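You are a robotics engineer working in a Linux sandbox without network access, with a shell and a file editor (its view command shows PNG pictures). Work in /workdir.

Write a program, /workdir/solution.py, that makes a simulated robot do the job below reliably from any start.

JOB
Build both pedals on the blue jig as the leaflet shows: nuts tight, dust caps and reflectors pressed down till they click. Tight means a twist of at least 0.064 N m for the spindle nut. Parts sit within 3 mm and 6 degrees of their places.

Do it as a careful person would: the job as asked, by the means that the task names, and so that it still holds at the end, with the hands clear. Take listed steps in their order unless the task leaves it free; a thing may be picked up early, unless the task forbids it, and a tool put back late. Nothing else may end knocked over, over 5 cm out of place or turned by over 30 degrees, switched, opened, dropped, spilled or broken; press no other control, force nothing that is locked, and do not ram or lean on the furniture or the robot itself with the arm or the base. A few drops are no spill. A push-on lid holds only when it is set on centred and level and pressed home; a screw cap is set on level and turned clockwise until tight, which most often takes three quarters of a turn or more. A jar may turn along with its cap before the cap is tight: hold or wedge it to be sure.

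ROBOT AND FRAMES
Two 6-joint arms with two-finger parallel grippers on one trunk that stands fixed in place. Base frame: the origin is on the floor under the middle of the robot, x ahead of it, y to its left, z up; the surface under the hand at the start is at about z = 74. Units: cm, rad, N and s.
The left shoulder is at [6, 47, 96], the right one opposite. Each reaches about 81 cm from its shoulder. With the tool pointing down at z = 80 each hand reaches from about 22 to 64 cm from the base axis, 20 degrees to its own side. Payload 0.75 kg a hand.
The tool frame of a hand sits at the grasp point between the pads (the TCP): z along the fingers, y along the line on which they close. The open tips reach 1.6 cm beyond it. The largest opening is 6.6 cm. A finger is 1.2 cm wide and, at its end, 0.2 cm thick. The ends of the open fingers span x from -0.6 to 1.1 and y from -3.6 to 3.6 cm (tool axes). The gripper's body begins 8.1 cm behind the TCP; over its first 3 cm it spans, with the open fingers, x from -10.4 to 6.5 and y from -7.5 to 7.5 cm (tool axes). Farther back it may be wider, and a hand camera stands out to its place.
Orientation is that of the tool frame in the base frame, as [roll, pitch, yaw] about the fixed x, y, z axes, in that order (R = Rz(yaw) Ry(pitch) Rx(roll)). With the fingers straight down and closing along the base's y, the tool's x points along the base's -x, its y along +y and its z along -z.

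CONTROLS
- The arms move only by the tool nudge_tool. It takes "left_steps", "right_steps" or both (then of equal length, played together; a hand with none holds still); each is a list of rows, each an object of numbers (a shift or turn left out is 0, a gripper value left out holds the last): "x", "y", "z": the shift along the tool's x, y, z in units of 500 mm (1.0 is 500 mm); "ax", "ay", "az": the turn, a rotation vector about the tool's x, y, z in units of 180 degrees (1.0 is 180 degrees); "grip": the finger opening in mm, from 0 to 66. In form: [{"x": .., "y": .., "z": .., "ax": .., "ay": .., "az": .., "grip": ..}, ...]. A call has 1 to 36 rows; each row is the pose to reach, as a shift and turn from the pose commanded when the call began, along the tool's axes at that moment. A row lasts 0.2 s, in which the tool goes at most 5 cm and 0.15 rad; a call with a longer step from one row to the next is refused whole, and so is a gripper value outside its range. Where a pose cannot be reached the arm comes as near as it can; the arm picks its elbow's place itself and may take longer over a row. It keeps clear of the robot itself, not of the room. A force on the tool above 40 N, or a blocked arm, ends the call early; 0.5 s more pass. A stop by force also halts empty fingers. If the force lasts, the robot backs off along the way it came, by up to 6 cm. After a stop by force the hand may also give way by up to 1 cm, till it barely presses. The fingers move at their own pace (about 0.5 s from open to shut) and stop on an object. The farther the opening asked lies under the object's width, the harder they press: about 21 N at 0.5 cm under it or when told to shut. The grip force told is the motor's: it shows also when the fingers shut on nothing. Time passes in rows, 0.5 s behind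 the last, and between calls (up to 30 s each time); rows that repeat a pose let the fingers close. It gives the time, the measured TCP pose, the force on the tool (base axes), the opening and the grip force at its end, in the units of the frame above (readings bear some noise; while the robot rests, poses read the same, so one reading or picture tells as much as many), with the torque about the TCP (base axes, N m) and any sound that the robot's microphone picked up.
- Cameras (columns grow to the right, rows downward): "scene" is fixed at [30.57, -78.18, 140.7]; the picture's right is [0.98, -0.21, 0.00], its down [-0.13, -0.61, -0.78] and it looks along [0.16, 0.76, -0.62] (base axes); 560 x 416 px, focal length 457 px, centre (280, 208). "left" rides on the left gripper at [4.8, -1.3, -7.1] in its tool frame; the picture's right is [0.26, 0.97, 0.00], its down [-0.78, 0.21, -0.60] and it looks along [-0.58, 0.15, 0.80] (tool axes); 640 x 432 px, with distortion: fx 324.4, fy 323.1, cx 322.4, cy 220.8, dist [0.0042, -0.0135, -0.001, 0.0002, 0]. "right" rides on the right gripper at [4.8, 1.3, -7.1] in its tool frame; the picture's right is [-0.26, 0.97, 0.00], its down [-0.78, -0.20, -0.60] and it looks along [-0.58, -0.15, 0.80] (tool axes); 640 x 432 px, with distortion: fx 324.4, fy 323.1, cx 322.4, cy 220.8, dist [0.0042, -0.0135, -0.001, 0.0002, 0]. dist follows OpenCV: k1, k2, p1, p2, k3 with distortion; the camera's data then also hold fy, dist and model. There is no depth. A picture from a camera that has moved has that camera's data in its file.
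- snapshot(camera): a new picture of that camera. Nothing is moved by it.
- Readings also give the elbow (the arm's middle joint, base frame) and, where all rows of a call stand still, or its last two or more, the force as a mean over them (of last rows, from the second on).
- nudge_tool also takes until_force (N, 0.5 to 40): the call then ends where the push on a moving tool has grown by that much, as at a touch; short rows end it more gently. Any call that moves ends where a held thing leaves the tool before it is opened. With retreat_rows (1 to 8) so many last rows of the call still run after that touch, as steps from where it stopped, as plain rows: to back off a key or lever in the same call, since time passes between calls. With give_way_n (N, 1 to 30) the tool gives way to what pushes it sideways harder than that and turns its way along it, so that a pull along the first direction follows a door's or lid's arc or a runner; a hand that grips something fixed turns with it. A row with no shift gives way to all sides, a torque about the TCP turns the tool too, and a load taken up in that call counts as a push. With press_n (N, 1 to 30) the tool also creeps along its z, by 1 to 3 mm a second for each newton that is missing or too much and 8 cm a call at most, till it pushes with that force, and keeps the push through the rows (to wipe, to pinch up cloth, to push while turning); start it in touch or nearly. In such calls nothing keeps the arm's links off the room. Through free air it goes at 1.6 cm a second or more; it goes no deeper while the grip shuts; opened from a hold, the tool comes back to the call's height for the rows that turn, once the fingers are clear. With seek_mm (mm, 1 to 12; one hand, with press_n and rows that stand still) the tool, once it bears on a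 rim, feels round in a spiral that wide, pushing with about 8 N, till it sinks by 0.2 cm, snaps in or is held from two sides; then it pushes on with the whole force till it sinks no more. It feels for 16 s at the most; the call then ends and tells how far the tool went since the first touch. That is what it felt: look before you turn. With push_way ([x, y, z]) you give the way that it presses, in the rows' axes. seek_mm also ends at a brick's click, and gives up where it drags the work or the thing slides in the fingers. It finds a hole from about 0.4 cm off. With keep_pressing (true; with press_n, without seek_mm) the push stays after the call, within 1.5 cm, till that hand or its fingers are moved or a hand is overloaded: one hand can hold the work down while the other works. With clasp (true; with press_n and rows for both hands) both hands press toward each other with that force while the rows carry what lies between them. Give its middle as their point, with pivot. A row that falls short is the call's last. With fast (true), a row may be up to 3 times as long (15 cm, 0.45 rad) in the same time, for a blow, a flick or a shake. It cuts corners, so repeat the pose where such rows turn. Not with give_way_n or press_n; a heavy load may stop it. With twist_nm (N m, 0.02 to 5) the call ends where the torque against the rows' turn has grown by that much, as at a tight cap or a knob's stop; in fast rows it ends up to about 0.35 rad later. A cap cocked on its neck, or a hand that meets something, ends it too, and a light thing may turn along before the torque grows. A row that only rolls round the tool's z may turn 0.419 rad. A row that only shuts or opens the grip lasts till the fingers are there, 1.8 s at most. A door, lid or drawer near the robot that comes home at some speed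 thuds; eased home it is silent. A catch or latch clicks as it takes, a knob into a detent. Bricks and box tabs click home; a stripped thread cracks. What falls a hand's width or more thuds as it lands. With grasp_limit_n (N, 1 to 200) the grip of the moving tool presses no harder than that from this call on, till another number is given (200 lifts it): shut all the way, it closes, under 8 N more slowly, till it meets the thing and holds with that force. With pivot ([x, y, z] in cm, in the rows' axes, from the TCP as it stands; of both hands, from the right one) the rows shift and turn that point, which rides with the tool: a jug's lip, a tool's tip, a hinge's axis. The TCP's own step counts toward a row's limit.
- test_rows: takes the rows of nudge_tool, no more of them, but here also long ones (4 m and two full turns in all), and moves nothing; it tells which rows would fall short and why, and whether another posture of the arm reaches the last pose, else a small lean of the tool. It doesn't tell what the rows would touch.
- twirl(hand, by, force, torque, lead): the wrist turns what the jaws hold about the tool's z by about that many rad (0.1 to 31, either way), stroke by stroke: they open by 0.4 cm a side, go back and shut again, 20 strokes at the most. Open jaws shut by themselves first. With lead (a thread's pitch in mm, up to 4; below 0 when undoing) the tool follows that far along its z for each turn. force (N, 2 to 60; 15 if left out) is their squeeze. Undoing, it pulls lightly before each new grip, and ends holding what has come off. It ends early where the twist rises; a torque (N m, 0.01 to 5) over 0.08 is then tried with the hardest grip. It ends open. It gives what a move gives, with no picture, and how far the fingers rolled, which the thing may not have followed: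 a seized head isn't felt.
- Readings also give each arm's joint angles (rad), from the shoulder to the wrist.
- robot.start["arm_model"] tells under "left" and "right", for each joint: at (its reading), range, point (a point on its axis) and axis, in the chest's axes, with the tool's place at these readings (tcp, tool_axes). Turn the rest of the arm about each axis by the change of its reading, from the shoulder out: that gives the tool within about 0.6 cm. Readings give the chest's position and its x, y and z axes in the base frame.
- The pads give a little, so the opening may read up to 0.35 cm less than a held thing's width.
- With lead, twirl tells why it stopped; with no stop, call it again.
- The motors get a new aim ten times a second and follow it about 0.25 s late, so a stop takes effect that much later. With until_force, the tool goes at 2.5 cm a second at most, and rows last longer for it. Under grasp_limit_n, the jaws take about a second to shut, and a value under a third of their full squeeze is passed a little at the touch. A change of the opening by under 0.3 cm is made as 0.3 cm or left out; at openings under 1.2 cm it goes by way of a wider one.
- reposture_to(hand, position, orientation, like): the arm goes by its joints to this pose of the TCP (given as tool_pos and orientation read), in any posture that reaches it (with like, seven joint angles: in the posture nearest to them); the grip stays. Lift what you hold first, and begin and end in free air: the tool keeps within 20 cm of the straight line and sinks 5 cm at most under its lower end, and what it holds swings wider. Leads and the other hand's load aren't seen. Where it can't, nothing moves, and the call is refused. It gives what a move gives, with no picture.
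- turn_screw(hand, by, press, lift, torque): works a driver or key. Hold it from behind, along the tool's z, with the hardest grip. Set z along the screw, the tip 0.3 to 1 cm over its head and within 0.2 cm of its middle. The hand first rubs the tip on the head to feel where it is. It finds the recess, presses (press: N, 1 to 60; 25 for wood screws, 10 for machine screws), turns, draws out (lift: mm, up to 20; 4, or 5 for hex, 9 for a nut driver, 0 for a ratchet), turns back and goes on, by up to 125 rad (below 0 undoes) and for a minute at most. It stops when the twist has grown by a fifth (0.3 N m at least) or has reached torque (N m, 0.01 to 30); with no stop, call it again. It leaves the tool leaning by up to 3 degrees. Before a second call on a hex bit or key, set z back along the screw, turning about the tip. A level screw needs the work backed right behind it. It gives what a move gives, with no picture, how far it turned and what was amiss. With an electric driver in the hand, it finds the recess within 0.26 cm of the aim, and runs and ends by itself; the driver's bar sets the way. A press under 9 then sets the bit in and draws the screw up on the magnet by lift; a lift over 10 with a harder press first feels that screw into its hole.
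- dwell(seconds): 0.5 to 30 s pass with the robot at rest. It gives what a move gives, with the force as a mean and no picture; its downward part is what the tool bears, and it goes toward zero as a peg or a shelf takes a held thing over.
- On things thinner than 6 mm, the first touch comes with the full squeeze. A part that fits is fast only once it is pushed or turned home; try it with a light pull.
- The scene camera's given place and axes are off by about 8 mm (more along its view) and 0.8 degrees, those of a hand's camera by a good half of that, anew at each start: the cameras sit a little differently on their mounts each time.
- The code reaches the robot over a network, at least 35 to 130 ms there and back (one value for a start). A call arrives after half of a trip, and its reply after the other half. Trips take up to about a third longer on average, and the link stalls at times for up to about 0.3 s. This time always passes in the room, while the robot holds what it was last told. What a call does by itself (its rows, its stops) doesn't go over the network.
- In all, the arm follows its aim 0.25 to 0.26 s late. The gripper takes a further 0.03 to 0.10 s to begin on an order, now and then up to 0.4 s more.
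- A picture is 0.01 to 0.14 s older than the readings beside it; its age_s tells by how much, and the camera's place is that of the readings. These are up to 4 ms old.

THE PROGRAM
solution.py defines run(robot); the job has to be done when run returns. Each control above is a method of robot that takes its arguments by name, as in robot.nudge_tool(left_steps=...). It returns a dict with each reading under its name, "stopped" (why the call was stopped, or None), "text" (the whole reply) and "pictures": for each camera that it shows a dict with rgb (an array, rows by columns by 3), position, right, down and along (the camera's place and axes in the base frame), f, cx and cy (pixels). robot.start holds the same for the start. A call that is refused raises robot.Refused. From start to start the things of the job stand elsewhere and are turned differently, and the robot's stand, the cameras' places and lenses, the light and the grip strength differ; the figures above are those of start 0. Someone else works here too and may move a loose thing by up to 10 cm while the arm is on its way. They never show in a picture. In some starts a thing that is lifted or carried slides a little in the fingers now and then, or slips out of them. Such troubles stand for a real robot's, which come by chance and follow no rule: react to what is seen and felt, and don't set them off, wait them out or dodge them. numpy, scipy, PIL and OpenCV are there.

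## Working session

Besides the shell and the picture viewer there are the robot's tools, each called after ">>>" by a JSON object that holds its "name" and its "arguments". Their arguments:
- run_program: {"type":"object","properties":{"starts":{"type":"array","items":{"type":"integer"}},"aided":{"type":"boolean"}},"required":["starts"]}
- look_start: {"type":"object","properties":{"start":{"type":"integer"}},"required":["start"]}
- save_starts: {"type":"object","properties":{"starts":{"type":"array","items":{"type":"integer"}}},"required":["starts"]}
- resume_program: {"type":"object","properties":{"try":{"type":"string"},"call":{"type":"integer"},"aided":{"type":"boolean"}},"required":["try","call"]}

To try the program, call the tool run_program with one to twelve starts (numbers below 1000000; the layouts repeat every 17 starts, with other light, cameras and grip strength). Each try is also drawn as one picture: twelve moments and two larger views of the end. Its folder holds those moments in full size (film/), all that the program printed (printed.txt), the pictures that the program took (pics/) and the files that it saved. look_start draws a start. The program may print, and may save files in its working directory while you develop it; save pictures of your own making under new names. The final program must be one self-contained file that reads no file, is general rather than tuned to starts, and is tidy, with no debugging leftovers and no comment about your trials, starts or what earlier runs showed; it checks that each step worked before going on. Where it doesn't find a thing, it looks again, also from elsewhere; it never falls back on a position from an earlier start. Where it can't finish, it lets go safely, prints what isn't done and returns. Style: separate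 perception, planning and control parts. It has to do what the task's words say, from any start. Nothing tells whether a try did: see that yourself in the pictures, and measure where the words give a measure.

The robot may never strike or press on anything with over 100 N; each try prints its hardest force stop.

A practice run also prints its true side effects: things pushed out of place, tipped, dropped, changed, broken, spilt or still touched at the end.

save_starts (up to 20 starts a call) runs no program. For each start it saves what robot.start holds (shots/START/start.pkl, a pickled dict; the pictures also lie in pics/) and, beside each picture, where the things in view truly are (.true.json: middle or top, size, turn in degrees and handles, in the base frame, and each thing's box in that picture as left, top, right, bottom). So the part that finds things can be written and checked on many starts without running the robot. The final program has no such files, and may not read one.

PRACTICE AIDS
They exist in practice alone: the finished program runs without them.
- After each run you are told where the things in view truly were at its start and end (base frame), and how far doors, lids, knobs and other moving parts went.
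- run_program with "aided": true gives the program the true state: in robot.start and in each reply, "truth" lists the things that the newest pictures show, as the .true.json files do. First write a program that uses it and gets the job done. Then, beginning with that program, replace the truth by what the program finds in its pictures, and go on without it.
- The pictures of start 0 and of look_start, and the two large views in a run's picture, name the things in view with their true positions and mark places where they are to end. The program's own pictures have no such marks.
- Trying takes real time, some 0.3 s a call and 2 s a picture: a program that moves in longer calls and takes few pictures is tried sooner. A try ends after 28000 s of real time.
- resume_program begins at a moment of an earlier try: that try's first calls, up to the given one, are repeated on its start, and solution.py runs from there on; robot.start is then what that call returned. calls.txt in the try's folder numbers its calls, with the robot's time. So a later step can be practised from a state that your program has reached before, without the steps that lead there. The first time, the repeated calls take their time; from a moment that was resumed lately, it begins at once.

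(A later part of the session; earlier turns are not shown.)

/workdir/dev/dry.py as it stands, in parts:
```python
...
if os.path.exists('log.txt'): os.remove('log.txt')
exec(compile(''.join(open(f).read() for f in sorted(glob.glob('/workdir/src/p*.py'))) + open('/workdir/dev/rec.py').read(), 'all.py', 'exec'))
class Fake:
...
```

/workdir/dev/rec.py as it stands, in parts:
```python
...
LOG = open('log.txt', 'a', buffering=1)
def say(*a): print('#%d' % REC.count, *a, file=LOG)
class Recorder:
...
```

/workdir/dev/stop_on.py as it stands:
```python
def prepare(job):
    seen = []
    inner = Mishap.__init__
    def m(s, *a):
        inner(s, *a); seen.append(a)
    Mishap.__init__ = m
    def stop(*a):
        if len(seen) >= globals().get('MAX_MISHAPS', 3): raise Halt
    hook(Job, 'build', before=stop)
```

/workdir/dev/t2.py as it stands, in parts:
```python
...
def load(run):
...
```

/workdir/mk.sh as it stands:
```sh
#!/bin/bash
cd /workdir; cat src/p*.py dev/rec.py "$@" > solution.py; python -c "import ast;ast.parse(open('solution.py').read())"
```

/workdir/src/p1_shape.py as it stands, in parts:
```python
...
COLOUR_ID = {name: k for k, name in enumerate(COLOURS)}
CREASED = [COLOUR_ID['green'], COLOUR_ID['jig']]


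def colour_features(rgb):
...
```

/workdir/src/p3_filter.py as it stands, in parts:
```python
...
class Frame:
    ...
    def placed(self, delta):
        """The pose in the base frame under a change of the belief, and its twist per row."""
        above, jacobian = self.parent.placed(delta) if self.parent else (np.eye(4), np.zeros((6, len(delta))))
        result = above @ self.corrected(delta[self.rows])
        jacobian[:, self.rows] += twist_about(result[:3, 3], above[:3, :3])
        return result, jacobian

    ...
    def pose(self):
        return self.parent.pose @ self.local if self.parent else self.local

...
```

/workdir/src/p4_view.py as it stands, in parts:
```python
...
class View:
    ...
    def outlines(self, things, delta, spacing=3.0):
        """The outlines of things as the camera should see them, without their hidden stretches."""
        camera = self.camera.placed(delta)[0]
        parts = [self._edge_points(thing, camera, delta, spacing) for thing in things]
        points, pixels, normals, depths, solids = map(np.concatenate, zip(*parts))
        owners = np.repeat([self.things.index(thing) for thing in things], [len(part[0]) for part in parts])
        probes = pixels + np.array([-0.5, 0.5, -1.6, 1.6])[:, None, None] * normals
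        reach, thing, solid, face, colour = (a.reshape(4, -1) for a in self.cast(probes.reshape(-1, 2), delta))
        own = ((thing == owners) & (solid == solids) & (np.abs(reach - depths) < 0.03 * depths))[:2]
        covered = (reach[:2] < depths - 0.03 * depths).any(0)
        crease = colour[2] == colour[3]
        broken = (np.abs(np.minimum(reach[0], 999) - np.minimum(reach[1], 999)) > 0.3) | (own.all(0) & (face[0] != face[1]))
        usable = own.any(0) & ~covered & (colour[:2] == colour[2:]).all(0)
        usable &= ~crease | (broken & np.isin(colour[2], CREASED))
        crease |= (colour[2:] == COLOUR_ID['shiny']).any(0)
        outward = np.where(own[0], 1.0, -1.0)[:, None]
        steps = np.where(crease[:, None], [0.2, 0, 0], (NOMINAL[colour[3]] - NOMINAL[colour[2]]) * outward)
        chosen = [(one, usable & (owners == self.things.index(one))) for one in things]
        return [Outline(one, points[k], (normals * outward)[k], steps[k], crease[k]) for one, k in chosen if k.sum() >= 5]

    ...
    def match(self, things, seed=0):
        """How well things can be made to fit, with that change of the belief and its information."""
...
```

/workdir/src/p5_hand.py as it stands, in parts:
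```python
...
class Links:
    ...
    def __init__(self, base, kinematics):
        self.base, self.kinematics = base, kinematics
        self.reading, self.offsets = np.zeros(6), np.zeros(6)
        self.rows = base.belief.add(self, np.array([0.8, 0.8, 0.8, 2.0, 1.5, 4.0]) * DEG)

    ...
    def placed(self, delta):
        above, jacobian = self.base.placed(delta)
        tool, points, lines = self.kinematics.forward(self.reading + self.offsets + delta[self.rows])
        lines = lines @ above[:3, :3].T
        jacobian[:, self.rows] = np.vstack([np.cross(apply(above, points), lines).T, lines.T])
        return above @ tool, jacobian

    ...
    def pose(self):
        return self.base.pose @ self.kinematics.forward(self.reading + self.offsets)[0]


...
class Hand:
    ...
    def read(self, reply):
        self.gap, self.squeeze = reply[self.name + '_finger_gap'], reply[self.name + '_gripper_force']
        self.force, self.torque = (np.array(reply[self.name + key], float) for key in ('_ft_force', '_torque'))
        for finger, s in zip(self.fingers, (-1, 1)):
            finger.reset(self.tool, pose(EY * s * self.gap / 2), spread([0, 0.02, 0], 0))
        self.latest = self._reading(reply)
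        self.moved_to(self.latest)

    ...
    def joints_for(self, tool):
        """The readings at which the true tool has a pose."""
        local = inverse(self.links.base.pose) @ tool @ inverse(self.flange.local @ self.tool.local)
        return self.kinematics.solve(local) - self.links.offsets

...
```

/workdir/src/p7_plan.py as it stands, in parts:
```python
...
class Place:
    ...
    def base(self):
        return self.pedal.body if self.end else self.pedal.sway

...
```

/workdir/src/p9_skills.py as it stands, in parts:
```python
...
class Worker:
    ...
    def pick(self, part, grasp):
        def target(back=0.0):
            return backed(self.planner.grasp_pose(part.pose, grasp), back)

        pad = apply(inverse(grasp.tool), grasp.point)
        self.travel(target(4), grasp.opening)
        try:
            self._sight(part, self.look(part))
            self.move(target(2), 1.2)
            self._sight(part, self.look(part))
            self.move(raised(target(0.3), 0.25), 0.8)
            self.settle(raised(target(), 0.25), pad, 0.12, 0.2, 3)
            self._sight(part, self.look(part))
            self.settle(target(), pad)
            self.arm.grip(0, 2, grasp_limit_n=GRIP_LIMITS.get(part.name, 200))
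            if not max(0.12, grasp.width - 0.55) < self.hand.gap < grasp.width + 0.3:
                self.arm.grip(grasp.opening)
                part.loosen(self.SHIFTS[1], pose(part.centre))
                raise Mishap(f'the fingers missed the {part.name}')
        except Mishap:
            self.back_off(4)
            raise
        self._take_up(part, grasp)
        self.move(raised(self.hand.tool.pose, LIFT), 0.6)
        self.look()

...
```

```bash
cd /workdir && python - <<'EOF'
import re
s = open('src/p5_hand.py').read()
s = s.replace("self.base, self.kinematics = base, kinematics\n", "self.parent, self.kinematics = base, kinematics\n")
s = s.replace("self.base.placed(delta)", "self.parent.placed(delta)").replace("return self.base.pose @", "return self.parent.pose @").replace("self.links.base.pose", "self.links.parent.pose")
open('src/p5_hand.py', 'w').write(s)
s = open('dev/rec.py').read()
s = s.replace("def say(*a): print('#%d' % REC.count, *a, file=LOG)", "import builtins\ndef say(*a): builtins.print('#%d' % REC.count, *a, file=LOG)\ndef print(*a):\n    say('PRINT', *a)\n    if not a[0].startswith('Mishap'): builtins.print(str(a[0])[-300:] if 'Not done' not in a[0] else a[0][:90])")
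open('dev/rec.py', 'w').write(s)
s = open('dev/dry.py').read()
open('dev/dry.py', 'w').write(s)
EOF
grep -n "base" src/p5_hand.py; cut -c1-200 runs/037_start0/log.txt | sed -n '6,32p'
```

```text
53:    def __init__(self, base, kinematics):
54:        self.parent, self.kinematics = base, kinematics
56:        self.rows = base.belief.add(self, np.array([0.8, 0.8, 0.8, 2.0, 1.5, 4.0]) * DEG)
#27 == BUILD the left pedal's spindle t=37 cpu=18
#27 plan 0.6 left final pt [0.  0.  4.2] skew 0 az -87 lean 35 at [50.9 18.  80.2] -> az -80 lean 35 at [54.   7.9 80.5]
#28 INSPECT left
#30   look left jig 0.83/212 tray 0.98/172 tray 0.78/191
#30   track spindle 0.57/206 spindle free [50.9 18.  81.7] tilt 0 yaw -6
#30 plan 0.6 left final pt [0.  0.  4.2] skew 0 az -87 lean 35 at [50.9 18.  80.2] -> az -80 lean 35 at [54.   7.9 80.5]
#30 PICK left
#32   look left jig 0.76/211 tray 0.94/202 tray 0.80/186
#32   track spindle 0.67/264 spindle free [50.9 18.  81.7] tilt 0 yaw -6
#34   look left jig 0.75/213 tray 0.93/228 tray 0.80/187
#34   track spindle 0.73/264 spindle free [50.9 18.  81.7] tilt 0 yaw -7
#36   settled [ 0.82 -0.5   1.07] F [-3.   0.4  0.6]
#37   look left jig 0.65/189 tray 0.93/242 tray 0.78/171
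#37   track spindle 0.80/256 spindle free [50.9 18.  81.7] tilt 0 yaw -7
#40   settled [-0.12 -0.42 -0.12] F [-3.6  1.8  0.8]
#41   grip 0 gap 1.09 N 20.6 Fz 1.3 tz 0.01
#43   track spindle 0.77/308 (array([2.74, 0.03, 4.1 ]), array([ -98.08, -115.78,   30.1 ]))
#43 Traceback (most recent call last):
  File "solution.py", line 2208, in run
    try: job.work()
         ~~~~~~~~^^
  File "solution.py", line 2107, in work
    self.attempt(self.build, place)
    ~~~~~~~~~~~~^^^^^^^^^^^^^^^^^^^
  File "solution.py", line 1957, in attempt
    action(*arguments)
    ~~~~~~^^^^^^^^^^^^
```

```bash
cd /workdir && ./mk.sh dev/stop_on.py
```

```text
(no output)
```

>>> {"name": "run_program", "arguments": {"starts": [0]}}

```text
start 0: the program ran to its end; ended at 695 s after 506 calls; force stops 0; side effects: none; picture: runs/038_start0/film.png
truly, at the start (base frame, cm): pedal spindle middle [50.8, 17.9, 81.7], turned -96.0 degrees; dust seal middle [35.7, 19.4, 76.4], turned -96.0 degrees; inner bearing middle [36.3, 25.1, 76.5], turned -96.0 degrees; pedal body middle [55.4, 38.2, 79.8], turned -166.0 degrees; outer bearing middle [36.8, 30.9, 76.5], turned -96.0 degrees; spindle washer middle [37.4, 36.7, 76.4], turned -96.0 degrees; pedal spindle middle [64.0, -16.2, 81.7], turned -88.0 degrees; dust seal middle [48.8, -16.8, 76.4], turned -88.0 degrees; inner bearing middle [49.0, -22.6, 76.5], turned -88.0 degrees; pedal body middle [43.6, -5.1, 78.4], turned 61.0 degrees; outer bearing middle [49.2, -28.4, 76.5], turned -88.0 degrees; spindle washer middle [49.4, -34.2, 76.4], turned -88.0 degrees; spindle nut middle [42.9, 18.7, 76.6], turned -96.0 degrees; dust cap middle [45.2, 44.1, 75.0], turned 4.0 degrees; pedal reflector middle [44.0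, 30.4, 78.5], turned -96.0 degrees; pedal reflector middle [44.6, 36.2, 78.5], turned -96.0 degrees
truly, at the end (base frame, cm): pedal body middle [54.0, 7.7, 82.2], turned 92.0 degrees; pedal body middle [54.0, -5.8, 82.2], turned 88.0 degrees; spindle washer middle [49.6, -34.2, 76.4], turned -88.0 degrees; spindle nut middle [42.8, 18.7, 76.6], turned -96.0 degrees; dust cap middle [45.2, 44.1, 75.0], turned 4.0 degrees; pedal reflector middle [44.0, 30.4, 78.5], turned -96.0 degrees; pedal reflector middle [44.5, 36.2, 78.5], turned -96.0 degrees; spindle nut middle [56.1, -16.5, 76.6], turned -88.0 degrees; dust cap middle [54.4, -41.9, 75.0], turned -5.0 degrees; pedal reflector middle [56.6, -28.3, 78.5], turned -88.0 degrees; pedal reflector middle [56.8, -34.1, 78.5], turned -88.0 degrees; pedal parts board middle [44.5, 27.4, 76.2], turned -96.0 degrees
Not done: the left pedal's washer, the right pedal's washer, the left pedal's nut, the rig
```

```bash
cd /workdir; cat > dev/lg.py <<'EOF'
"""lg.py RUN [from to] [-v]: the log, without looks unless -v"""
import sys, glob, re
a = [x for x in sys.argv[1:] if x[0] != '-']; run = sorted(glob.glob(f'/workdir/runs/{a[0]}' + ('' if 'start' in a[0] else '*')))[-1]
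lo, hi = (int(a[1]), int(a[2])) if len(a) > 2 else (0, 1e9); lastplan = None
for l in open(run + '/log.txt'):
    m = re.match(r'#(\d+) (.*)', l)
    if not m: print(l.rstrip()[:150]); continue
    n, t = int(m[1]), m[2]
    if not lo <= n <= hi or t.startswith('PRINT Mishap'): continue
    if '-v' not in sys.argv and t.startswith(('  look', '  track', '  settled', ' sunk', 'INSPECT', 'PICK', 'INSERT')): continue
    if '-s' in sys.argv and t.startswith(('  ', ' feel', 'plan', 'spot T', ' push', 'heard', 'SWEEP', 'PRESS', 'TIGHTEN')): continue
    if t.startswith('plan'):
        k = re.sub(r'plan [\d.]+| at \[[^]]*\]', '', t)
        if k == lastplan: continue
        lastplan = k
    t = re.sub(r'array\(|\)', '', t); t = re.sub(r'\[ +', '[', re.sub(r'(?<=\S)  +', ' ', t)); print(n, t[:170])
EOF
python dev/lg.py 038 27 600 | grep -v " plan"
```

```text
27 spot True body free [55.3 38.3 79.8] tilt 0 yaw 14 ['leafl 0.86/118']
27 spot True cap free [54.2 -42. 75. ] tilt 0 yaw 1 ['cap 0.91/29']
27 spot True body free [43.5 -5.1 78.4] tilt 0 yaw 61 ['cap 0.91/29']
27 spot True cap free [45.1 44.3 75. ] tilt 0 yaw 1 ['cap 0.91/29']
27 jig [53.95 1.05 73.99] leaflet [72.55 -8.4 74.01]
27 == BUILD the left pedal's spindle t=37 cpu=18
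43   grip 0 gap 1.09 N 21.1 Fz 2.0 tz 0.06
51  feel [0.14 -1.43] h 2.58 F [-4.9 4. 0.7]
58  feel [0.28 0.16] h 0.58 F [-1.1 1.7 3.8]
61  feel [0.25 0.53] h 0.59 F [-3.9 2.7 4.3]
66  feel [-0.14 0.66] h 0.04 F [-2.4 0.5 1.6]
68   grip 2.12 gap 2.1 N 0.0 Fz -3.1 tz 0.05
70 == BUILD the right pedal's spindle t=104 cpu=26
87   grip 0 gap 1.09 N 21.2 Fz 3.3 tz -0.01
95  feel [-1.04 1.71] h 2.41 F [-4. -2.7 0.2]
100  feel [-0.68 -0.53] h 0.11 F [-2.2 -1.7 1.2]
102   grip 2.12 gap 2.16 N 0.0 Fz -2.2 tz -0.04
104 == BUILD the left pedal's seal t=146 cpu=33
118   grip 0 gap 2.13 N 7.9 Fz 0.6 tz -0.02
126  feel [-0.98 -1.11] h 13.22 F [-1.2 0.9 1.8]
138  feel [-0.86 -0.29] h 2.87 F [-5. 5.1 1.7]
140   grip 3.1 gap 3.14 N 0.0 Fz -2.7 tz 0.02
142 == BUILD the right pedal's seal t=196 cpu=38
160   grip 0 gap 2.1 N 8.3 Fz 1.5 tz -0.04
168  feel [1.36 2.59] h 13.38 F [1.4 0.4 1.8]
190  feel [-0.79 -0.75] h 2.86 F [-0.7 -0.2 2.1]
192   grip 3.1 gap 3.08 N 0.1 Fz 0.9 tz -0.02
194 == BUILD the left pedal's inner bearing t=263 cpu=46
206   grip 0 gap 1.99 N 20.9 Fz 5.6 tz 0.04
214  feel [-0.08 -1.14] h 13.34 F [-0.3 -0.6 1.8]
232  feel [-0.98 -0.37] h 3.28 F [-5.2 4.1 1.1]
234   grip 3.14 gap 3.19 N 0.1 Fz -2.3 tz 0.04
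236 == BUILD the right pedal's inner bearing t=315 cpu=51
253   grip 0 gap 1.93 N 21.0 Fz -0.2 tz -0.1
261  feel [0.76 0.73] h 13.16 F [1.5 1.2 0.7]
266  feel [5.13 7.11] h 11.46 F [-2. -0.9 7.3]
289  feel [-0.61 -0.62] h 3.16 F [-0.9 0.9 4.9]
291   grip 3.14 gap 3.14 N 0.0 Fz -1.9 tz 0.06
293 == BUILD the left pedal's body t=388 cpu=60
296 spot True body free [55.3 38.2 79.9] tilt 1 yaw 14 ['body 0.82/329']
310   grip 0 gap 2.04 N 21.3 Fz 3.8 tz -0.06
318  feel [-0.31 0.41] h 13.03 F [-0.8 -0.6 1.2]
321  feel [4.23 -3.09] h 12.28 F [0.1 -0.3 8.4]
325  feel [0.76 -1.91] h 12.26 F [1.9 -0.6 6.9]
337  feel [-0.94 2.39] h 2.82 F [1.2 0.8 0.9]
339   grip 3.04 gap 3.05 N 0.0 Fz -1.2 tz -0.04
341 SWEEP left
343   grip 0 gap 0.0 N 14.2 Fz -1.1 tz 0.03
348 swept by -9 body built [54. 7.8 82.2] tilt 0 yaw -88
348 == BUILD the right pedal's body t=462 cpu=77
351 spot True body free [43.6 -5.1 78.4] tilt 1 yaw 62 ['body 0.73/272']
366   grip 0 gap 2.04 N 21.0 Fz 2.0 tz -0.02
374  feel [3.12 -1.66] h 13.46 F [6.9 4.4 2. ]
378  feel [2.34 2.33] h 11.00 F [3.8 2.1 7.1]
392  feel [-0.3 -1.07] h 2.68 F [1.8 0.7 1. ]
394   grip 3.04 gap 3.05 N 0.1 Fz -1.7 tz 0.06
396 SWEEP right
398   grip 0 gap 0.0 N 14.5 Fz 1.5 tz -0.06
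404 swept by 20 body built [54. -5.7 82.2] tilt 0 yaw 85
404 SWEEP right
406   grip 0 gap 0.0 N 14.3 Fz -1.1 tz 0.04
412 swept by 5 body built [54. -5.7 82.2] tilt 0 yaw 88
412 == BUILD the left pedal's outer bearing t=550 cpu=96
425   grip 0 gap 1.48 N 21.1 Fz 0.8 tz 0.02
433  feel [-0.61 1.01] h 13.11 F [-2.5 1.4 1.4]
436  feel [-0.23 -0.38] h 11.69 F [-0.1 0.3 1.6]
438   grip 2.62 gap 2.58 N 0.1 Fz 1.3 tz 0.06
440 == BUILD the right pedal's outer bearing t=586 cpu=103
456   grip 0 gap 1.46 N 20.9 Fz 0.5 tz -0.04
464  feel [0.52 1.3 ] h 13.19 F [0.5 -0.5 0.9]
467  feel [-0.29 0.97] h 11.91 F [0.7 -0.3 1.4]
469   grip 2.62 gap 2.66 N 0.1 Fz -2.0 tz 0.03
471 == BUILD the left pedal's washer t=628 cpu=110
474 MISHAP the washer is no longer there
474 == BUILD the left pedal's washer t=639 cpu=111
474 FIND washer lost [37.5 36.9 76.4] tilt 0 yaw -6
474 MISHAP neither hand gets there
476 spot False washer lost [37.5 36.9 76.4] tilt 0 yaw -6 ['washe 0.03/27']
476 MISHAP neither hand gets there
478 spot False washer lost [37.5 36.9 76.4] tilt 0 yaw -6 ['tray 0.94/277']
478 MISHAP neither hand gets there
480 spot False washer lost [37.5 36.9 76.4] tilt 0 yaw -6 ['tray 0.94/463']
505 spot False washer lost [37.5 36.9 76.4] tilt 0 yaw -6 ['tray 0.89/334']
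505 MISHAP the washer was not found
505 END t=689 cpu=122
506 PRINT Not done: the left pedal's washer, the right pedal's washer, the left pedal's nut, the right pedal's nut, the left pedal's cap, the right pedal's cap, the left peda
```

```bash
cd /workdir && python dev/lg.py 038 471 476 -v; python dev/vs.py 038 3 0.62 473 476 470 347 411 439
```

```text
471   look right jig 0.84/1120 tray 0.88/22 tray 0.91/43
471 == BUILD the left pedal's washer t=628 cpu=110
471 plan 0.4 left final pt [0. 0. 0.1] skew 0 az -126 lean -33 at [37.9 37.5 77.4] -> az -20 lean -33 at [53.4 8.1 88.6]
472 INSPECT left
474   look left tray 0.92/171
474   track washer 0.13/58 washer free [37.5 36.9 76.4] tilt 0 yaw -6
474 MISHAP the washer is no longer there
474 == BUILD the left pedal's washer t=639 cpu=111
474 FIND washer lost [37.5 36.9 76.4] tilt 0 yaw -6
474 MISHAP neither hand gets there
476   look left tray 0.95/235
476 spot False washer lost [37.5 36.9 76.4] tilt 0 yaw -6 ['washe 0.03/27']
476 MISHAP neither hand gets there[ WARN:0@0.016] global loadsave.cpp:275 findDecoder imread_('/workdir/runs/038_start0/v/473.jpg'): can't open/read file: check file path/integrity
Traceback (most recent call last):
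  File "/workdir/dev/vs.py", line 8, in <module>
    im = cv2.imread(f"{run}/v/{n.lstrip('r')}.jpg"); im = ((im / 255.) ** .72 * 255).astype(np.uint8); x, y, w, h = crop or (0, 0, 640, 432)
                                                            ~~~^~~~~~
TypeError: unsupported operand type(s) for /: 'NoneType' and 'float'
```

View /workdir/tmp/a.png

```text
The path /workdir/tmp/a.png does not exist. Please provide a valid path.
```

```bash
cd /workdir && python dev/vs.py 038 3 0.62 474 r474 476 471 348 440
```

```text
(no output)
```

View /workdir/tmp/a.png

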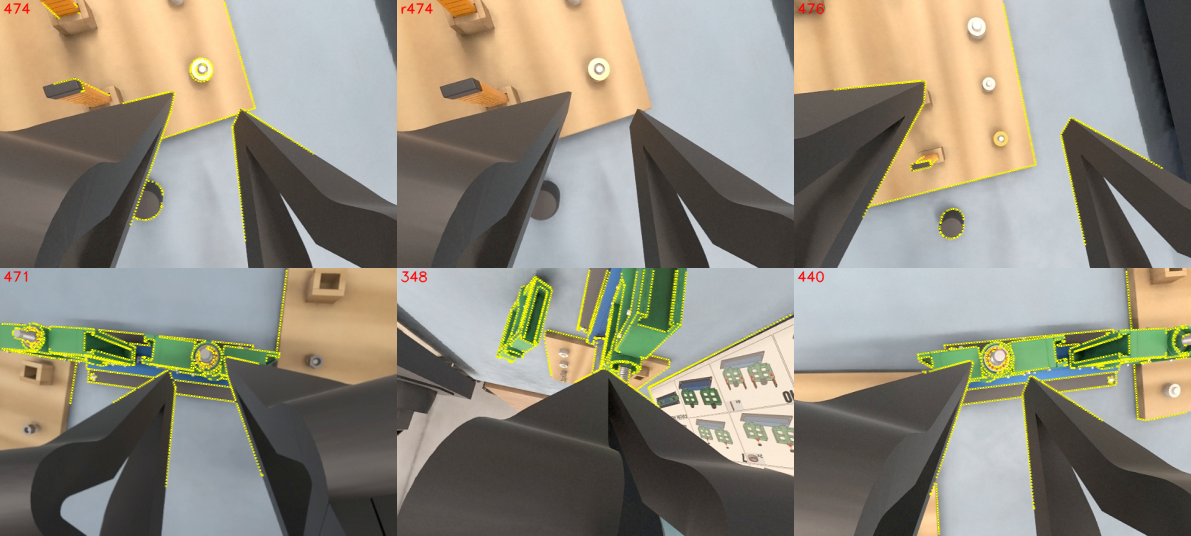

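```bash
cd /workdir && python - <<'EOF'
s = open('src/p1_shape.py').read()
s = s.replace("CREASED = [COLOUR_ID['green'], COLOUR_ID['jig']]\n", "CREASED = [COLOUR_ID['green'], COLOUR_ID['jig']]\nGLINTING = [COLOUR_ID['shiny'], COLOUR_ID['brass']]\n")
open('src/p1_shape.py', 'w').write(s)
s = open('src/p4_view.py').read()
s = s.replace("crease |= (colour[2:] == COLOUR_ID['shiny']).any(0)", "crease |= np.isin(colour[2:], GLINTING).any(0)")
open('src/p4_view.py', 'w').write(s)
s = open('src/p9_skills.py').read()
s = s.replace("grasp.width - 0.55)", "grasp.width - 0.36)")
open('src/p9_skills.py', 'w').write(s)
EOF
cat > dev/res.sh <<'EOF'
#!/bin/bash
# res.sh RUN CALL [files]: build a solution that resumes from a checkpoint
d=$(ls -d /workdir/runs/$1* | tail -1); [ -f $d/ck/$2.pkl ] || echo "NO CHECKPOINT"; echo "RESUME='$d/ck/$2.pkl'" > /workdir/tmp/resume.py; shift; shift; /workdir/mk.sh /workdir/tmp/resume.py "$@"
EOF
chmod +x dev/res.sh; dev/res.sh 038 471 dev/stop_on.py; ls runs/038_start0/ck; sed -n '468,474p' runs/038_start0/calls.txt | cut -c1-100
```

```text
104.pkl
142.pkl
194.pkl
236.pkl
27.pkl
293.pkl
348.pkl
412.pkl
440.pkl
471.pkl
474.pkl
505.pkl
70.pkl
468 626.2 s nudge_tool
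469 627.1 s nudge_tool
470 628.5 s nudge_tool
471 628.6 s snapshot
472 633.7 s nudge_tool
473 639.1 s nudge_tool
474 639.2 s snapshot
```

>>> {"name": "resume_program", "arguments": {"try": "038_start0", "call": 471}}

```text
start 0: the program ran to its end; ended at 1194 s after 445 calls; force stops 0; side effects: none; picture: runs/039_start0/film.png
truly, at the start (base frame, cm): pedal spindle middle [50.8, 17.9, 81.7], turned -96.0 degrees; dust seal middle [35.7, 19.4, 76.4], turned -96.0 degrees; inner bearing middle [36.3, 25.1, 76.5], turned -96.0 degrees; pedal body middle [55.4, 38.2, 79.8], turned -166.0 degrees; outer bearing middle [36.8, 30.9, 76.5], turned -96.0 degrees; spindle washer middle [37.4, 36.7, 76.4], turned -96.0 degrees; pedal spindle middle [64.0, -16.2, 81.7], turned -88.0 degrees; dust seal middle [48.8, -16.8, 76.4], turned -88.0 degrees; inner bearing middle [49.0, -22.6, 76.5], turned -88.0 degrees; pedal body middle [43.6, -5.1, 78.4], turned 61.0 degrees; outer bearing middle [49.2, -28.4, 76.5], turned -88.0 degrees; spindle washer middle [49.4, -34.2, 76.4], turned -88.0 degrees; spindle nut middle [42.9, 18.7, 76.6], turned -96.0 degrees; dust cap middle [45.2, 44.1, 75.0], turned 4.0 degrees; pedal reflector middle [44.0, 30.4, 78.5], turned -96.0 degrees; pedal reflector middle [44.6, 36.2, 78.5], turned -96.0 degrees
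truly, at the end (base frame, cm): pedal spindle middle [54.0, 7.8, 81.5], turned -90.0 degrees; pedal body middle [54.1, 7.7, 82.2], turned -74.0 degrees; outer bearing middle [54.0, 7.8, 86.4], turned -10.0 degrees; spindle washer middle [54.0, 7.8, 86.7], turned -158.0 degrees; pedal spindle middle [54.0, -5.8, 81.5], turned -90.0 degrees; pedal body middle [54.0, -5.8, 82.2], turned 88.0 degrees; spindle nut middle [54.0, 7.8, 87.2], turned 145.0 degrees; pedal reflector middle [43.9, 30.5, 78.5], turned -96.0 degrees; pedal reflector middle [44.5, 36.3, 78.5], turned -96.0 degrees; spindle nut middle [56.1, -16.5, 76.6], turned -88.0 degrees; dust cap middle [54.4, -41.9, 75.0], turned -5.0 degrees; pedal reflector middle [56.6, -28.3, 78.5], turned -88.0 degrees; pedal reflector middle [56.8, -34.1, 78.5], turned -88.0 degrees; pedal parts board middle [44.4, 27.4, 76.2], turned -96.0 degrees
Not done: the left pedal's nut, the right pedal's nut, the left pedal's cap, the right ped
```

```bash
cd /workdir; python dev/lg.py 039 | grep -v " plan" | awk '/turn gap|grip 2.3/ {c++; if (c%9) next} {print}' | head -120
```

```text
472 == BUILD the left pedal's washer t=633 cpu=1
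485   grip 0 gap 1.4 N 20.7 Fz 1.6 tz 0.01
494  feel [-0.67 -0.12] h 13.08 F [-3.2 3.1 -0.2]
498  feel [0.63 -0.47] h 11.96 F [-3.1 3.2 4.5]
500   grip 2.6 gap 2.6 N 0.0 Fz 0.4 tz -0.03
502 == BUILD the right pedal's washer t=675 cpu=9
518   grip 0 gap 1.48 N 20.7 Fz -0.3 tz -0.02
527  feel [1.14 1.14] h 13.64 F [1.5 0.6 1.7]
531  feel [1.47 1.06] h 12.36 F [2.1 2.2 6.7]
535  feel [-0.33 0.06] h 12.00 F [-0.7 -1.4 1.7]
537   grip 2.6 gap 2.6 N 0.0 Fz -0.8 tz -0.05
539 == BUILD the left pedal's nut t=729 cpu=19
556   grip 0 gap 1.23 N 20.6 Fz 0.3 tz -0.05
565  feel [-0.62 -0.85] h 13.01 F [-0.3 -0.4 1.7]
567  feel [-0.2 -1.23] h 12.39 F [-0.1 -0.1 6.1]
570  feel [-0.48 -1.14] h 12.40 F [-1.2 0.2 7.5]
573  feel [-0.05 -0.99] h 12.42 F [0.4 -0.2 4.4]
576  feel [-0.23 -1.34] h 12.38 F [-0.2 0.8 5.8]
579  feel [-0.23 -1.42] h 12.37 F [0.1 0.8 5.9]
582  feel [-0.31 -1.11] h 12.38 F [0.4 0.7 4.8]
585  feel [-0.34 -0.79] h 12.42 F [0.8 -0.6 6.1]
588  feel [-0.32 -0.83] h 12.42 F [-1.4 0.8 5.3]
590   turn gap 1.23 tz -0.08 F [0.6 -0.7 6.5]
591  feel [-0.27 -0.84] h 12.42 F [0.6 -0.7 6.5]
594  feel [-0.29 -0.71] h 12.44 F [-1.5 0.5 5.8]
597  feel [-0.26 -0.86] h 12.43 F [0.5 -1. 6.3]
600  feel [-0.21 -0.74] h 12.44 F [-0.5 -1.3 6. ]
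603  feel [-0.08 -0.94] h 12.46 F [0. -1.9 9.1]
606  feel [-0.13 -0.78] h 12.44 F [-0.5 -0.7 6.7]
609  feel [-0.03 -0.82] h 12.45 F [-0.2 -1.2 7.8]
612  feel [-0.19 -0.87] h 12.44 F [0.9 -0.1 6.2]
615  feel [-0.17 -0.71] h 12.46 F [1.3 -1.3 7.9]
618  feel [-0.19 -0.72] h 12.46 F [-1.8 -0.2 5.3]
619 MISHAP the nut does not go in
619 == BUILD the left pedal's nut t=829 cpu=45
625  feel [-0.7 0.17] h 13.57 F [-4.5 2.7 3.9]
627  feel [0.67 -5.34] h 13.50 F [-4.5 1.8 8.4]
630  feel [2.8 3.26] h 13.53 F [-0.8 0.2 6. ]
633  feel [2.6 1. ] h 13.55 F [1.5 -2.5 7.3]
636  feel [2.71 0.35] h 13.57 F [-1.2 0.6 5.2]
638   turn gap 1.23 tz -0.03 F [-0.6 0.1 5.3]
639  feel [0.34 4.27] h 13.56 F [-0.6 0.1 5.3]
642  feel [2.79 -0.34] h 13.57 F [1. -2. 7.8]
646  feel [1.52 0.34] h 13.58 F [-0.1 -0.3 6.9]
649  feel [2. 0.37] h 13.60 F [1.9 -1.9 9.1]
652  feel [0.03 4. ] h 13.54 F [0.2 -0.9 6.4]
655  feel [1.97 -5.08] h 13.54 F [2.4 -2.3 9.8]
658  feel [-1.82 -1.89] h 13.60 F [3.8 -2.8 9.4]
661  feel [-2.64 -1.71] h 13.60 F [1.5 -1.3 6.5]
664  feel [2.97 -0.29] h 13.62 F [0.4 -0.7 4. ]
666   turn gap 1.23 tz -0.03 F [0.1 -1.2 7.6]
667  feel [-0.07 0.72] h 13.59 F [0.1 -1.2 7.6]
670  feel [2.99 0.01] h 13.58 F [3.7 -2.8 9.6]
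673  feel [-1.61 -0.56] h 13.60 F [0.4 -2. 7.2]
677  feel [2.23 -2.88] h 13.58 F [2.7 -2.6 10.7]
680  feel [0.97 4.96] h 13.59 F [2.7 -0.7 8.7]
681 MISHAP the nut does not go in
681 == BUILD the left pedal's nut t=895 cpu=66
687  feel [0.91 0.7 ] h 12.90 F [2.1 -1.9 1.1]
689  feel [-0.11 -0.8 ] h 12.54 F [-3.7 2.4 3.7]
692  feel [-0.06 -0.7 ] h 12.54 F [1.1 0.9 5.8]
695  feel [0.01 -0.82] h 12.54 F [3.8 -1.5 9.4]
698  feel [-0.16 -0.61] h 12.53 F [-0.4 -0.1 5.9]
702 TIGHTEN left
710   grip 0 gap 1.23 N 21.2 Fz 0.2 tz -0.05
712   turn gap 1.23 tz 0.02 F [-4.3 3.1 -0.9]
716   grip 0 gap 1.23 N 21.4 Fz 0.0 tz 0.02
721   grip 0 gap 1.23 N 21.0 Fz 0.0 tz -0.04
727   grip 0 gap 1.23 N 20.8 Fz 0.2 tz -0.06
729   turn gap 1.23 tz 0.04 F [-4.9 2.7 -0.1]
732   grip 0 gap 1.23 N 21.0 Fz 1.0 tz -0.02
740   grip 0 gap 1.23 N 20.5 Fz 2.3 tz -0.02
746   grip 0 gap 1.23 N 20.8 Fz -0.3 tz -0.03
748   turn gap 1.23 tz 0.01 F [-4.9 2.9 -0.4]
751   grip 0 gap 1.23 N 21.1 Fz -0.6 tz -0.03
756   grip 0 gap 1.23 N 21.3 Fz 0.4 tz -0.02
762   grip 0 gap 1.23 N 21.0 Fz 2.0 tz 0.02
764   turn gap 1.23 tz 0.02 F [-5. 3.3 0.5]
767   grip 0 gap 1.23 N 20.8 Fz -0.5 tz -0.01
773   grip 0 gap 1.23 N 20.9 Fz 0.5 tz 0.0
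779   grip 0 gap 1.23 N 21.1 Fz 0.5 tz -0.04
781   turn gap 1.23 tz 0.03 F [-4.4 3.4 -0.6]
784   grip 0 gap 1.26 N 20.7 Fz 1.0 tz -0.03
790   grip 0 gap 1.34 N 20.8 Fz 0.4 tz -0.03
796   grip 0 gap 1.23 N 20.9 Fz -0.2 tz -0.05
797   turn gap 1.23 tz 0.03 F [3.8 -2.5 -2.9]
801   grip 0 gap 1.23 N 20.9 Fz -1.9 tz -0.02
806   grip 0 gap 1.34 N 21.3 Fz -0.5 tz -0.03
810   grip 2.3 gap 2.32 N 0.0 Fz -1.3 tz -0.04
816   grip 0 gap 1.23 N 21.4 Fz -0.1 tz -0.03
821   grip 0 gap 1.23 N 20.6 Fz -0.2 tz -0.03
827   grip 0 gap 1.23 N 21.0 Fz 0.6 tz -0.04
830   grip 2.3 gap 2.32 N 0.1 Fz -0.5 tz 0.01
832   grip 0 gap 1.23 N 20.8 Fz 0.4 tz -0.08
837   grip 0 gap 1.23 N 21.0 Fz 0.1 tz -0.04
842   grip 0 gap 1.23 N 21.4 Fz -1.0 tz -0.04
845   grip 2.3 gap 2.32 N 0.1 Fz 0.0 tz 0.03
848   grip 0 gap 1.23 N 21.6 Fz 0.6 tz -0.02
853   grip 0 gap 1.23 N 21.3 Fz -0.3 tz -0.03
858   grip 0 gap 1.23 N 21.3 Fz 0.6 tz -0.07
861   grip 2.3 gap 2.32 N 0.1 Fz -0.1 tz 0.03
863   grip 0 gap 1.23 N 21.3 Fz -0.1 tz -0.04
868   grip 0 gap 1.23 N 21.4 Fz -0.6 tz -0.05
873   grip 0 gap 1.23 N 21.8 Fz -0.2 tz -0.05
876   grip 2.3 gap 2.32 N 0.1 Fz 1.0 tz -0.01
879   grip 0 gap 1.23 N 21.3 Fz 2.3 tz -0.04
884   grip 0 gap 1.23 N 20.9 Fz -0.6 tz -0.02
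889   grip 0 gap 1.23 N 20.6 Fz -0.6 tz -0.06
892   grip 2.3 gap 2.32 N 0.2 Fz 0.1 tz 0.01
894   grip 0 gap 1.23 N 20.6 Fz 1.9 tz 0.02
899   grip 0 gap 1.23 N 20.8 Fz 0.5 tz -0.05
904   grip 0 gap 1.32 N 20.7 Fz 0.4 tz 0.04
907   turn gap 1.2 tz 0.11 F [-3.9 3.7 -0.3]
911   grip 0 gap 1.23 N 21.2 Fz 0.3 tz 0.06
912 STOP stopped in row 3 (left hand: the held thing left the tool; the commanded pose is now the measured one
913 MISHAP the left arm was stopped
915 END t=1190 cpu=83
916 PRINT Not done: the left pedal's nut, the right pedal's nut, the left pedal's cap, the right pedal's cap, the left pedal's reflector, the left pedal's reflector, the righ
```

```bash
cd /workdir && python dev/lg.py 039 893 916 -v; python dev/lg.py 039 702 893 -v | grep -E "look" ; python dev/vs.py 039 3 1.3 704:200,60,300,220 706 $(ls runs/039_start0/v | grep jpg | sed s/.jpg// | sort -n | tail -4)
```

```text
893   settled [0.25 -0.41 -0.9 ] F [-4.2 3.9 1. ]
894   grip 0 gap 1.23 N 20.6 Fz 1.9 tz 0.02
895   turn gap 1.23 tz -0.02 F [6.2 -4.7 -1.4]
896   turn gap 1.23 tz 0.01 F [-3.9 3.4 0. ]
897   grip 2.3 gap 2.32 N 0.0 Fz 0.5 tz 0.03
898   settled [-0.32 0.13 -0.08] F [-4.4 4.4 0.8]
899   grip 0 gap 1.23 N 20.8 Fz 0.5 tz -0.05
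900   turn gap 1.23 tz 0.01 F [5.7 -5.3 0.3]
901   turn gap 1.23 tz 0.02 F [-4.2 3.4 -0.6]
902   grip 2.3 gap 2.32 N 0.0 Fz -0.4 tz 0.01
903   settled [0.57 0.19 1.02] F [-3.4 4.1 1. ]
904   grip 0 gap 1.32 N 20.7 Fz 0.4 tz 0.04
905   turn gap 1.23 tz 0.01 F [5.9 -5.6 -1.5]
906   turn gap 1.2 tz 0.03 F [1.4 -2.7 2.1]
907   turn gap 1.2 tz 0.11 F [-3.9 3.7 -0.3]
908   grip 2.3 gap 2.3 N 0.1 Fz 0.1 tz 0.0
909   look left jig 0.39/1115 tray 0.71/75
910   settled [-1.32 -0.43 1.06] F [-3.5 3.6 0.6]
911   grip 0 gap 1.23 N 21.2 Fz 0.3 tz 0.06
912 STOP stopped in row 3 (left hand: the held thing left the tool; the commanded pose is now the measured one
913 MISHAP the left arm was stopped
914   grip 2.3 gap 2.3 N 0.1 Fz 0.5 tz -0.03
915 END t=1190 cpu=83
916 PRINT Not done: the left pedal's nut, the right pedal's nut, the left pedal's cap, the right pedal's cap, the left pedal's reflector, the left pedal's reflector, the righ
702   look left jig 0.86/578 tray 0.91/38
704   look left jig 0.81/997 tray 0.92/57
706   look left jig 0.82/1166 tray 0.83/53
744   look left jig 0.41/1101 tray 0.93/70
777   look left jig 0.23/1048 tray 0.87/64
811   look left jig 0.26/1069 tray 0.92/67
846   look left jig 0.33/1062 tray 0.93/66
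877   look left jig 0.37/1040 tray 0.91/67
```

View /workdir/tmp/a.png

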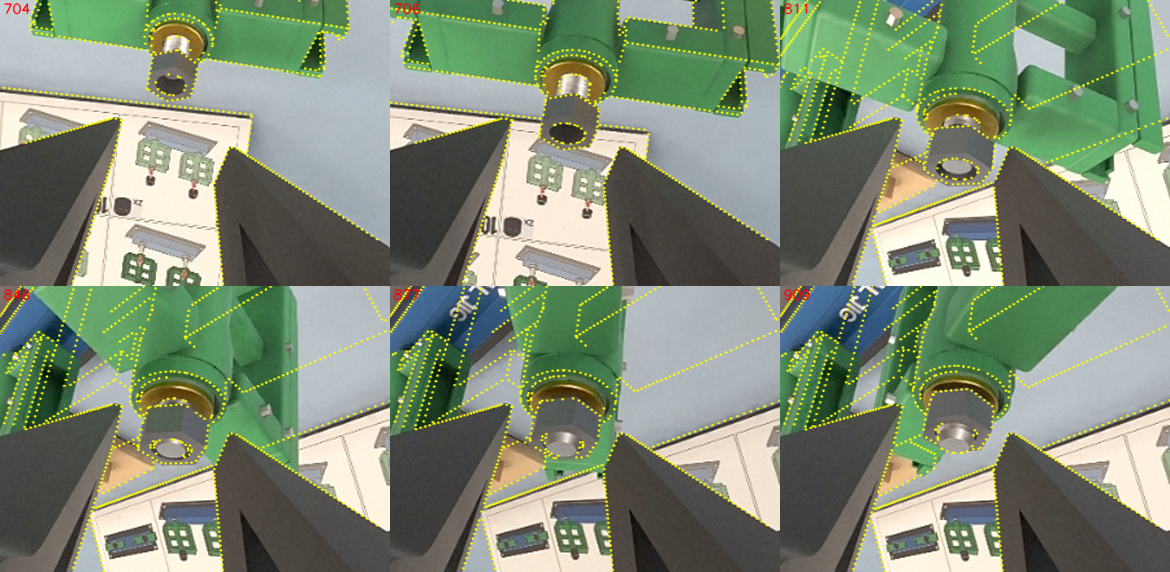

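```bash
cd /workdir && cat > dev/cl.py <<'EOF'
"""cl.py RUN from to side: raw readings"""
import sys, glob, pickle, numpy as np
np.set_printoptions(suppress=True, precision=2, linewidth=200)
def calls(name):
    f = open(sorted(glob.glob(f'/workdir/runs/{name}' + ('' if 'start' in name else '*')))[-1] + '/calls.pkl', 'rb')
    while True:
        try: yield pickle.load(f)
        except EOFError: return
if __name__ == '__main__':
    s = sys.argv[4]
    for n, name, kw, r in calls(sys.argv[1]):
        if int(sys.argv[2]) <= n <= int(sys.argv[3]):
            print(n, name[:5], len(kw.get(s + '_steps', [])), 't %.1f' % r['clock'], np.array(r[s + '_tool_pos']), 'gap', r[s + '_finger_gap'], r[s + '_gripper_force'], 'F', np.array(r[s + '_ft_force']), 'T', np.array(r[s + '_torque']), (r.get('stopped') or '')[:30])
EOF
python dev/cl.py 039 898 914 left
```

```text
898 nudge 8 t 1168.6 [53.54  7.62 89.1 ] gap 2.32 0.0 F [-4.4  4.4  0.8] T [-0.09 -0.05 -0.02] 
899 nudge 1 t 1169.6 [53.55  7.61 89.1 ] gap 1.23 20.8 F [-4.5  3.9  0.5] T [-0.08 -0.04 -0.05] 
900 nudge 3 t 1170.8 [53.71  7.74 89.27] gap 1.23 20.9 F [ 5.7 -5.3  0.3] T [0.11 0.03 0.01] 
901 nudge 3 t 1172.0 [53.91  7.92 89.25] gap 1.23 21.0 F [-4.2  3.4 -0.6] T [-0.01 -0.08  0.02] 
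902 nudge 1 t 1172.9 [53.86  7.84 89.29] gap 2.32 0.0 F [-4.   2.8 -0.4] T [-0.08 -0.1   0.01] 
903 nudge 8 t 1175.1 [53.64  7.62 89.21] gap 2.32 0.0 F [-3.4  4.1  1. ] T [-0.1  -0.03  0.  ] 
904 nudge 1 t 1176.1 [53.63  7.65 89.21] gap 1.32 20.7 F [-3.4  3.6  0.4] T [-0.14 -0.07  0.04] 
905 nudge 3 t 1177.3 [53.79  7.58 89.29] gap 1.23 20.9 F [ 5.9 -5.6 -1.5] T [0.07 0.04 0.01] 
906 nudge 3 t 1178.5 [53.95  7.76 89.4 ] gap 1.2 20.4 F [ 1.4 -2.7  2.1] T [0.06 0.   0.03] 
907 nudge 3 t 1179.8 [53.92  7.95 89.36] gap 1.2 20.8 F [-3.9  3.7 -0.3] T [-0.05 -0.19  0.11] 
908 nudge 1 t 1180.8 [53.94  7.92 89.39] gap 2.3 0.1 F [-4.4  3.8  0.1] T [-0.01 -0.1   0.  ] Traceback (most recent call last):
  File "/workdir/dev/cl.py", line 13, in <module>
    print(n, name[:5], len(kw.get(s + '_steps', [])), 't %.1f' % r['clock'], np.array(r[s + '_tool_pos']), 'gap', r[s + '_finger_gap'], r[s + '_gripper_force'], 'F', np.array(r[s + '_ft_force']), 'T', np.array(r[s + '_torque']), (r.get('stopped') or '')[:30])
                                                                 ~^^^^^^^^^
KeyError: 'clock'
```

```bash
cd /workdir && sed -i "s/if int(sys.argv\[2\]) <= n <= int(sys.argv\[3\]):/if int(sys.argv[2]) <= n <= int(sys.argv[3]) and name != 'snapshot':/" dev/cl.py && python dev/cl.py 039 909 914 left; python dev/cl.py 039 780 800 left | cut -c1-100;  python dev/vs.py 039 2 3 r877:270,150,160,120 r909
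```

```text
910 nudge 8 t 1184.1 [53.45  7.55 89.21] gap 2.3 0.0 F [-3.5  3.6  0.6] T [-0.14  0.01 -0.02] 
911 nudge 1 t 1185.0 [53.48  7.58 89.22] gap 1.23 21.2 F [-4.6  5.1  0.3] T [-0.12  0.01  0.06] 
912 nudge 3 t 1186.8 [53.82  7.67 89.86] gap 0.0 15.5 F [ 0.9 -0.1  0.7] T [-0.01  0.07 -0.01] stopped in row 3 (left hand): 
913 repos 0 t 1187.6 [53.87  7.63 89.85] gap 0.0 15.5 F [ 1.7 -2.7  5. ] T [0.05 0.06 0.02] 
914 nudge 1 t 1188.6 [53.81  7.67 89.74] gap 2.3 0.1 F [ 0.7 -0.9  0.5] T [-0.03 -0.12 -0.03] 
780 nudge 3 t 1017.7 [53.57  7.8  89.44] gap 1.23 20.6 F [ 6.6 -4.8 -2. ] T [0.09 0.04 0.  ] 
781 nudge 3 t 1019.1 [53.82  8.11 89.39] gap 1.23 20.7 F [-4.4  3.4 -0.6] T [-0.03 -0.11  0.03] 
782 nudge 1 t 1019.9 [53.83  8.08 89.45] gap 2.32 0.0 F [-4.5  3.1  0.3] T [-0.06 -0.04  0.04] 
783 nudge 8 t 1022.1 [53.43  7.65 89.32] gap 2.32 0.0 F [-3.9  3.9  0.1] T [-0.11 -0.03 -0.01] 
784 nudge 1 t 1023.0 [53.45  7.65 89.33] gap 1.26 20.7 F [-3.8  4.1  1. ] T [-0.09 -0.05 -0.03] 
785 nudge 3 t 1024.2 [53.61  7.76 89.5 ] gap 1.23 20.9 F [ 4.2 -4.  -0.1] T [ 0.12  0.13 -0.02] 
786 nudge 3 t 1025.4 [53.76  8.01 89.48] gap 1.23 21.1 F [-4.5  2.1 -0.7] T [-0.06 -0.15  0.03] 
787 nudge 1 t 1026.4 [53.81  8.06 89.47] gap 2.32 0.1 F [-3.3  2.9  0.2] T [-0.04 -0.06  0.02] 
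788 nudge 8 t 1028.6 [53.61  7.68 89.35] gap 2.32 0.2 F [-2.3  2.9  1.4] T [-0.06  0.05  0.03] 
789 nudge 1 t 1029.5 [53.52  7.6  89.26] gap 2.32 0.0 F [-3.2  3.6  0.5] T [-0.04 -0.06 -0.03] 
790 nudge 1 t 1030.8 [53.52  7.59 89.24] gap 1.34 20.8 F [-3.4  4.   0.4] T [-0.04  0.04 -0.03] 
791 nudge 3 t 1032.1 [53.57  7.56 89.27] gap 1.23 20.9 F [ 5.6 -4.7 -0.9] T [0.1  0.03 0.02] 
792 nudge 3 t 1033.3 [53.73  7.87 89.37] gap 1.23 21.0 F [-2.   2.  -1.2] T [-0.06 -0.15 -0.02] 
793 nudge 3 t 1034.4 [53.83  8.01 89.39] gap 1.23 21.0 F [-3.6  3.2 -0.5] T [-0.05 -0.14 -0.02] 
794 nudge 1 t 1035.2 [53.84  8.   89.41] gap 2.32 0.2 F [-4.6  3.2 -0.2] T [-0.06 -0.07  0.04] 
795 nudge 8 t 1037.4 [53.42  7.65 89.12] gap 2.32 0.0 F [-3.3  4.5  0.6] T [-0.16 -0.05 -0.01] 
796 nudge 1 t 1038.4 [53.47  7.68 89.12] gap 1.23 20.9 F [-4.6  4.5 -0.2] T [-0.11 -0.03 -0.05] 
797 nudge 3 t 1039.6 [53.64  7.79 89.31] gap 1.23 21.1 F [ 3.8 -2.5 -2.9] T [ 0.   -0.12  0.03] 
798 nudge 3 t 1040.8 [53.84  8.11 89.29] gap 1.23 21.1 F [-5.1  3.8  0.1] T [ 0.   -0.08  0.01] 
799 nudge 1 t 1041.7 [53.87  8.07 89.34] gap 2.32 0.0 F [-4.2  3.  -0.9] T [-0.08 -0.07  0.08] 
800 nudge 8 t 1043.9 [53.42  7.57 89.18] gap 2.32 0.0 F [-4.2  3.1  0. ] T [-0.1   0.   -0.02] 
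```

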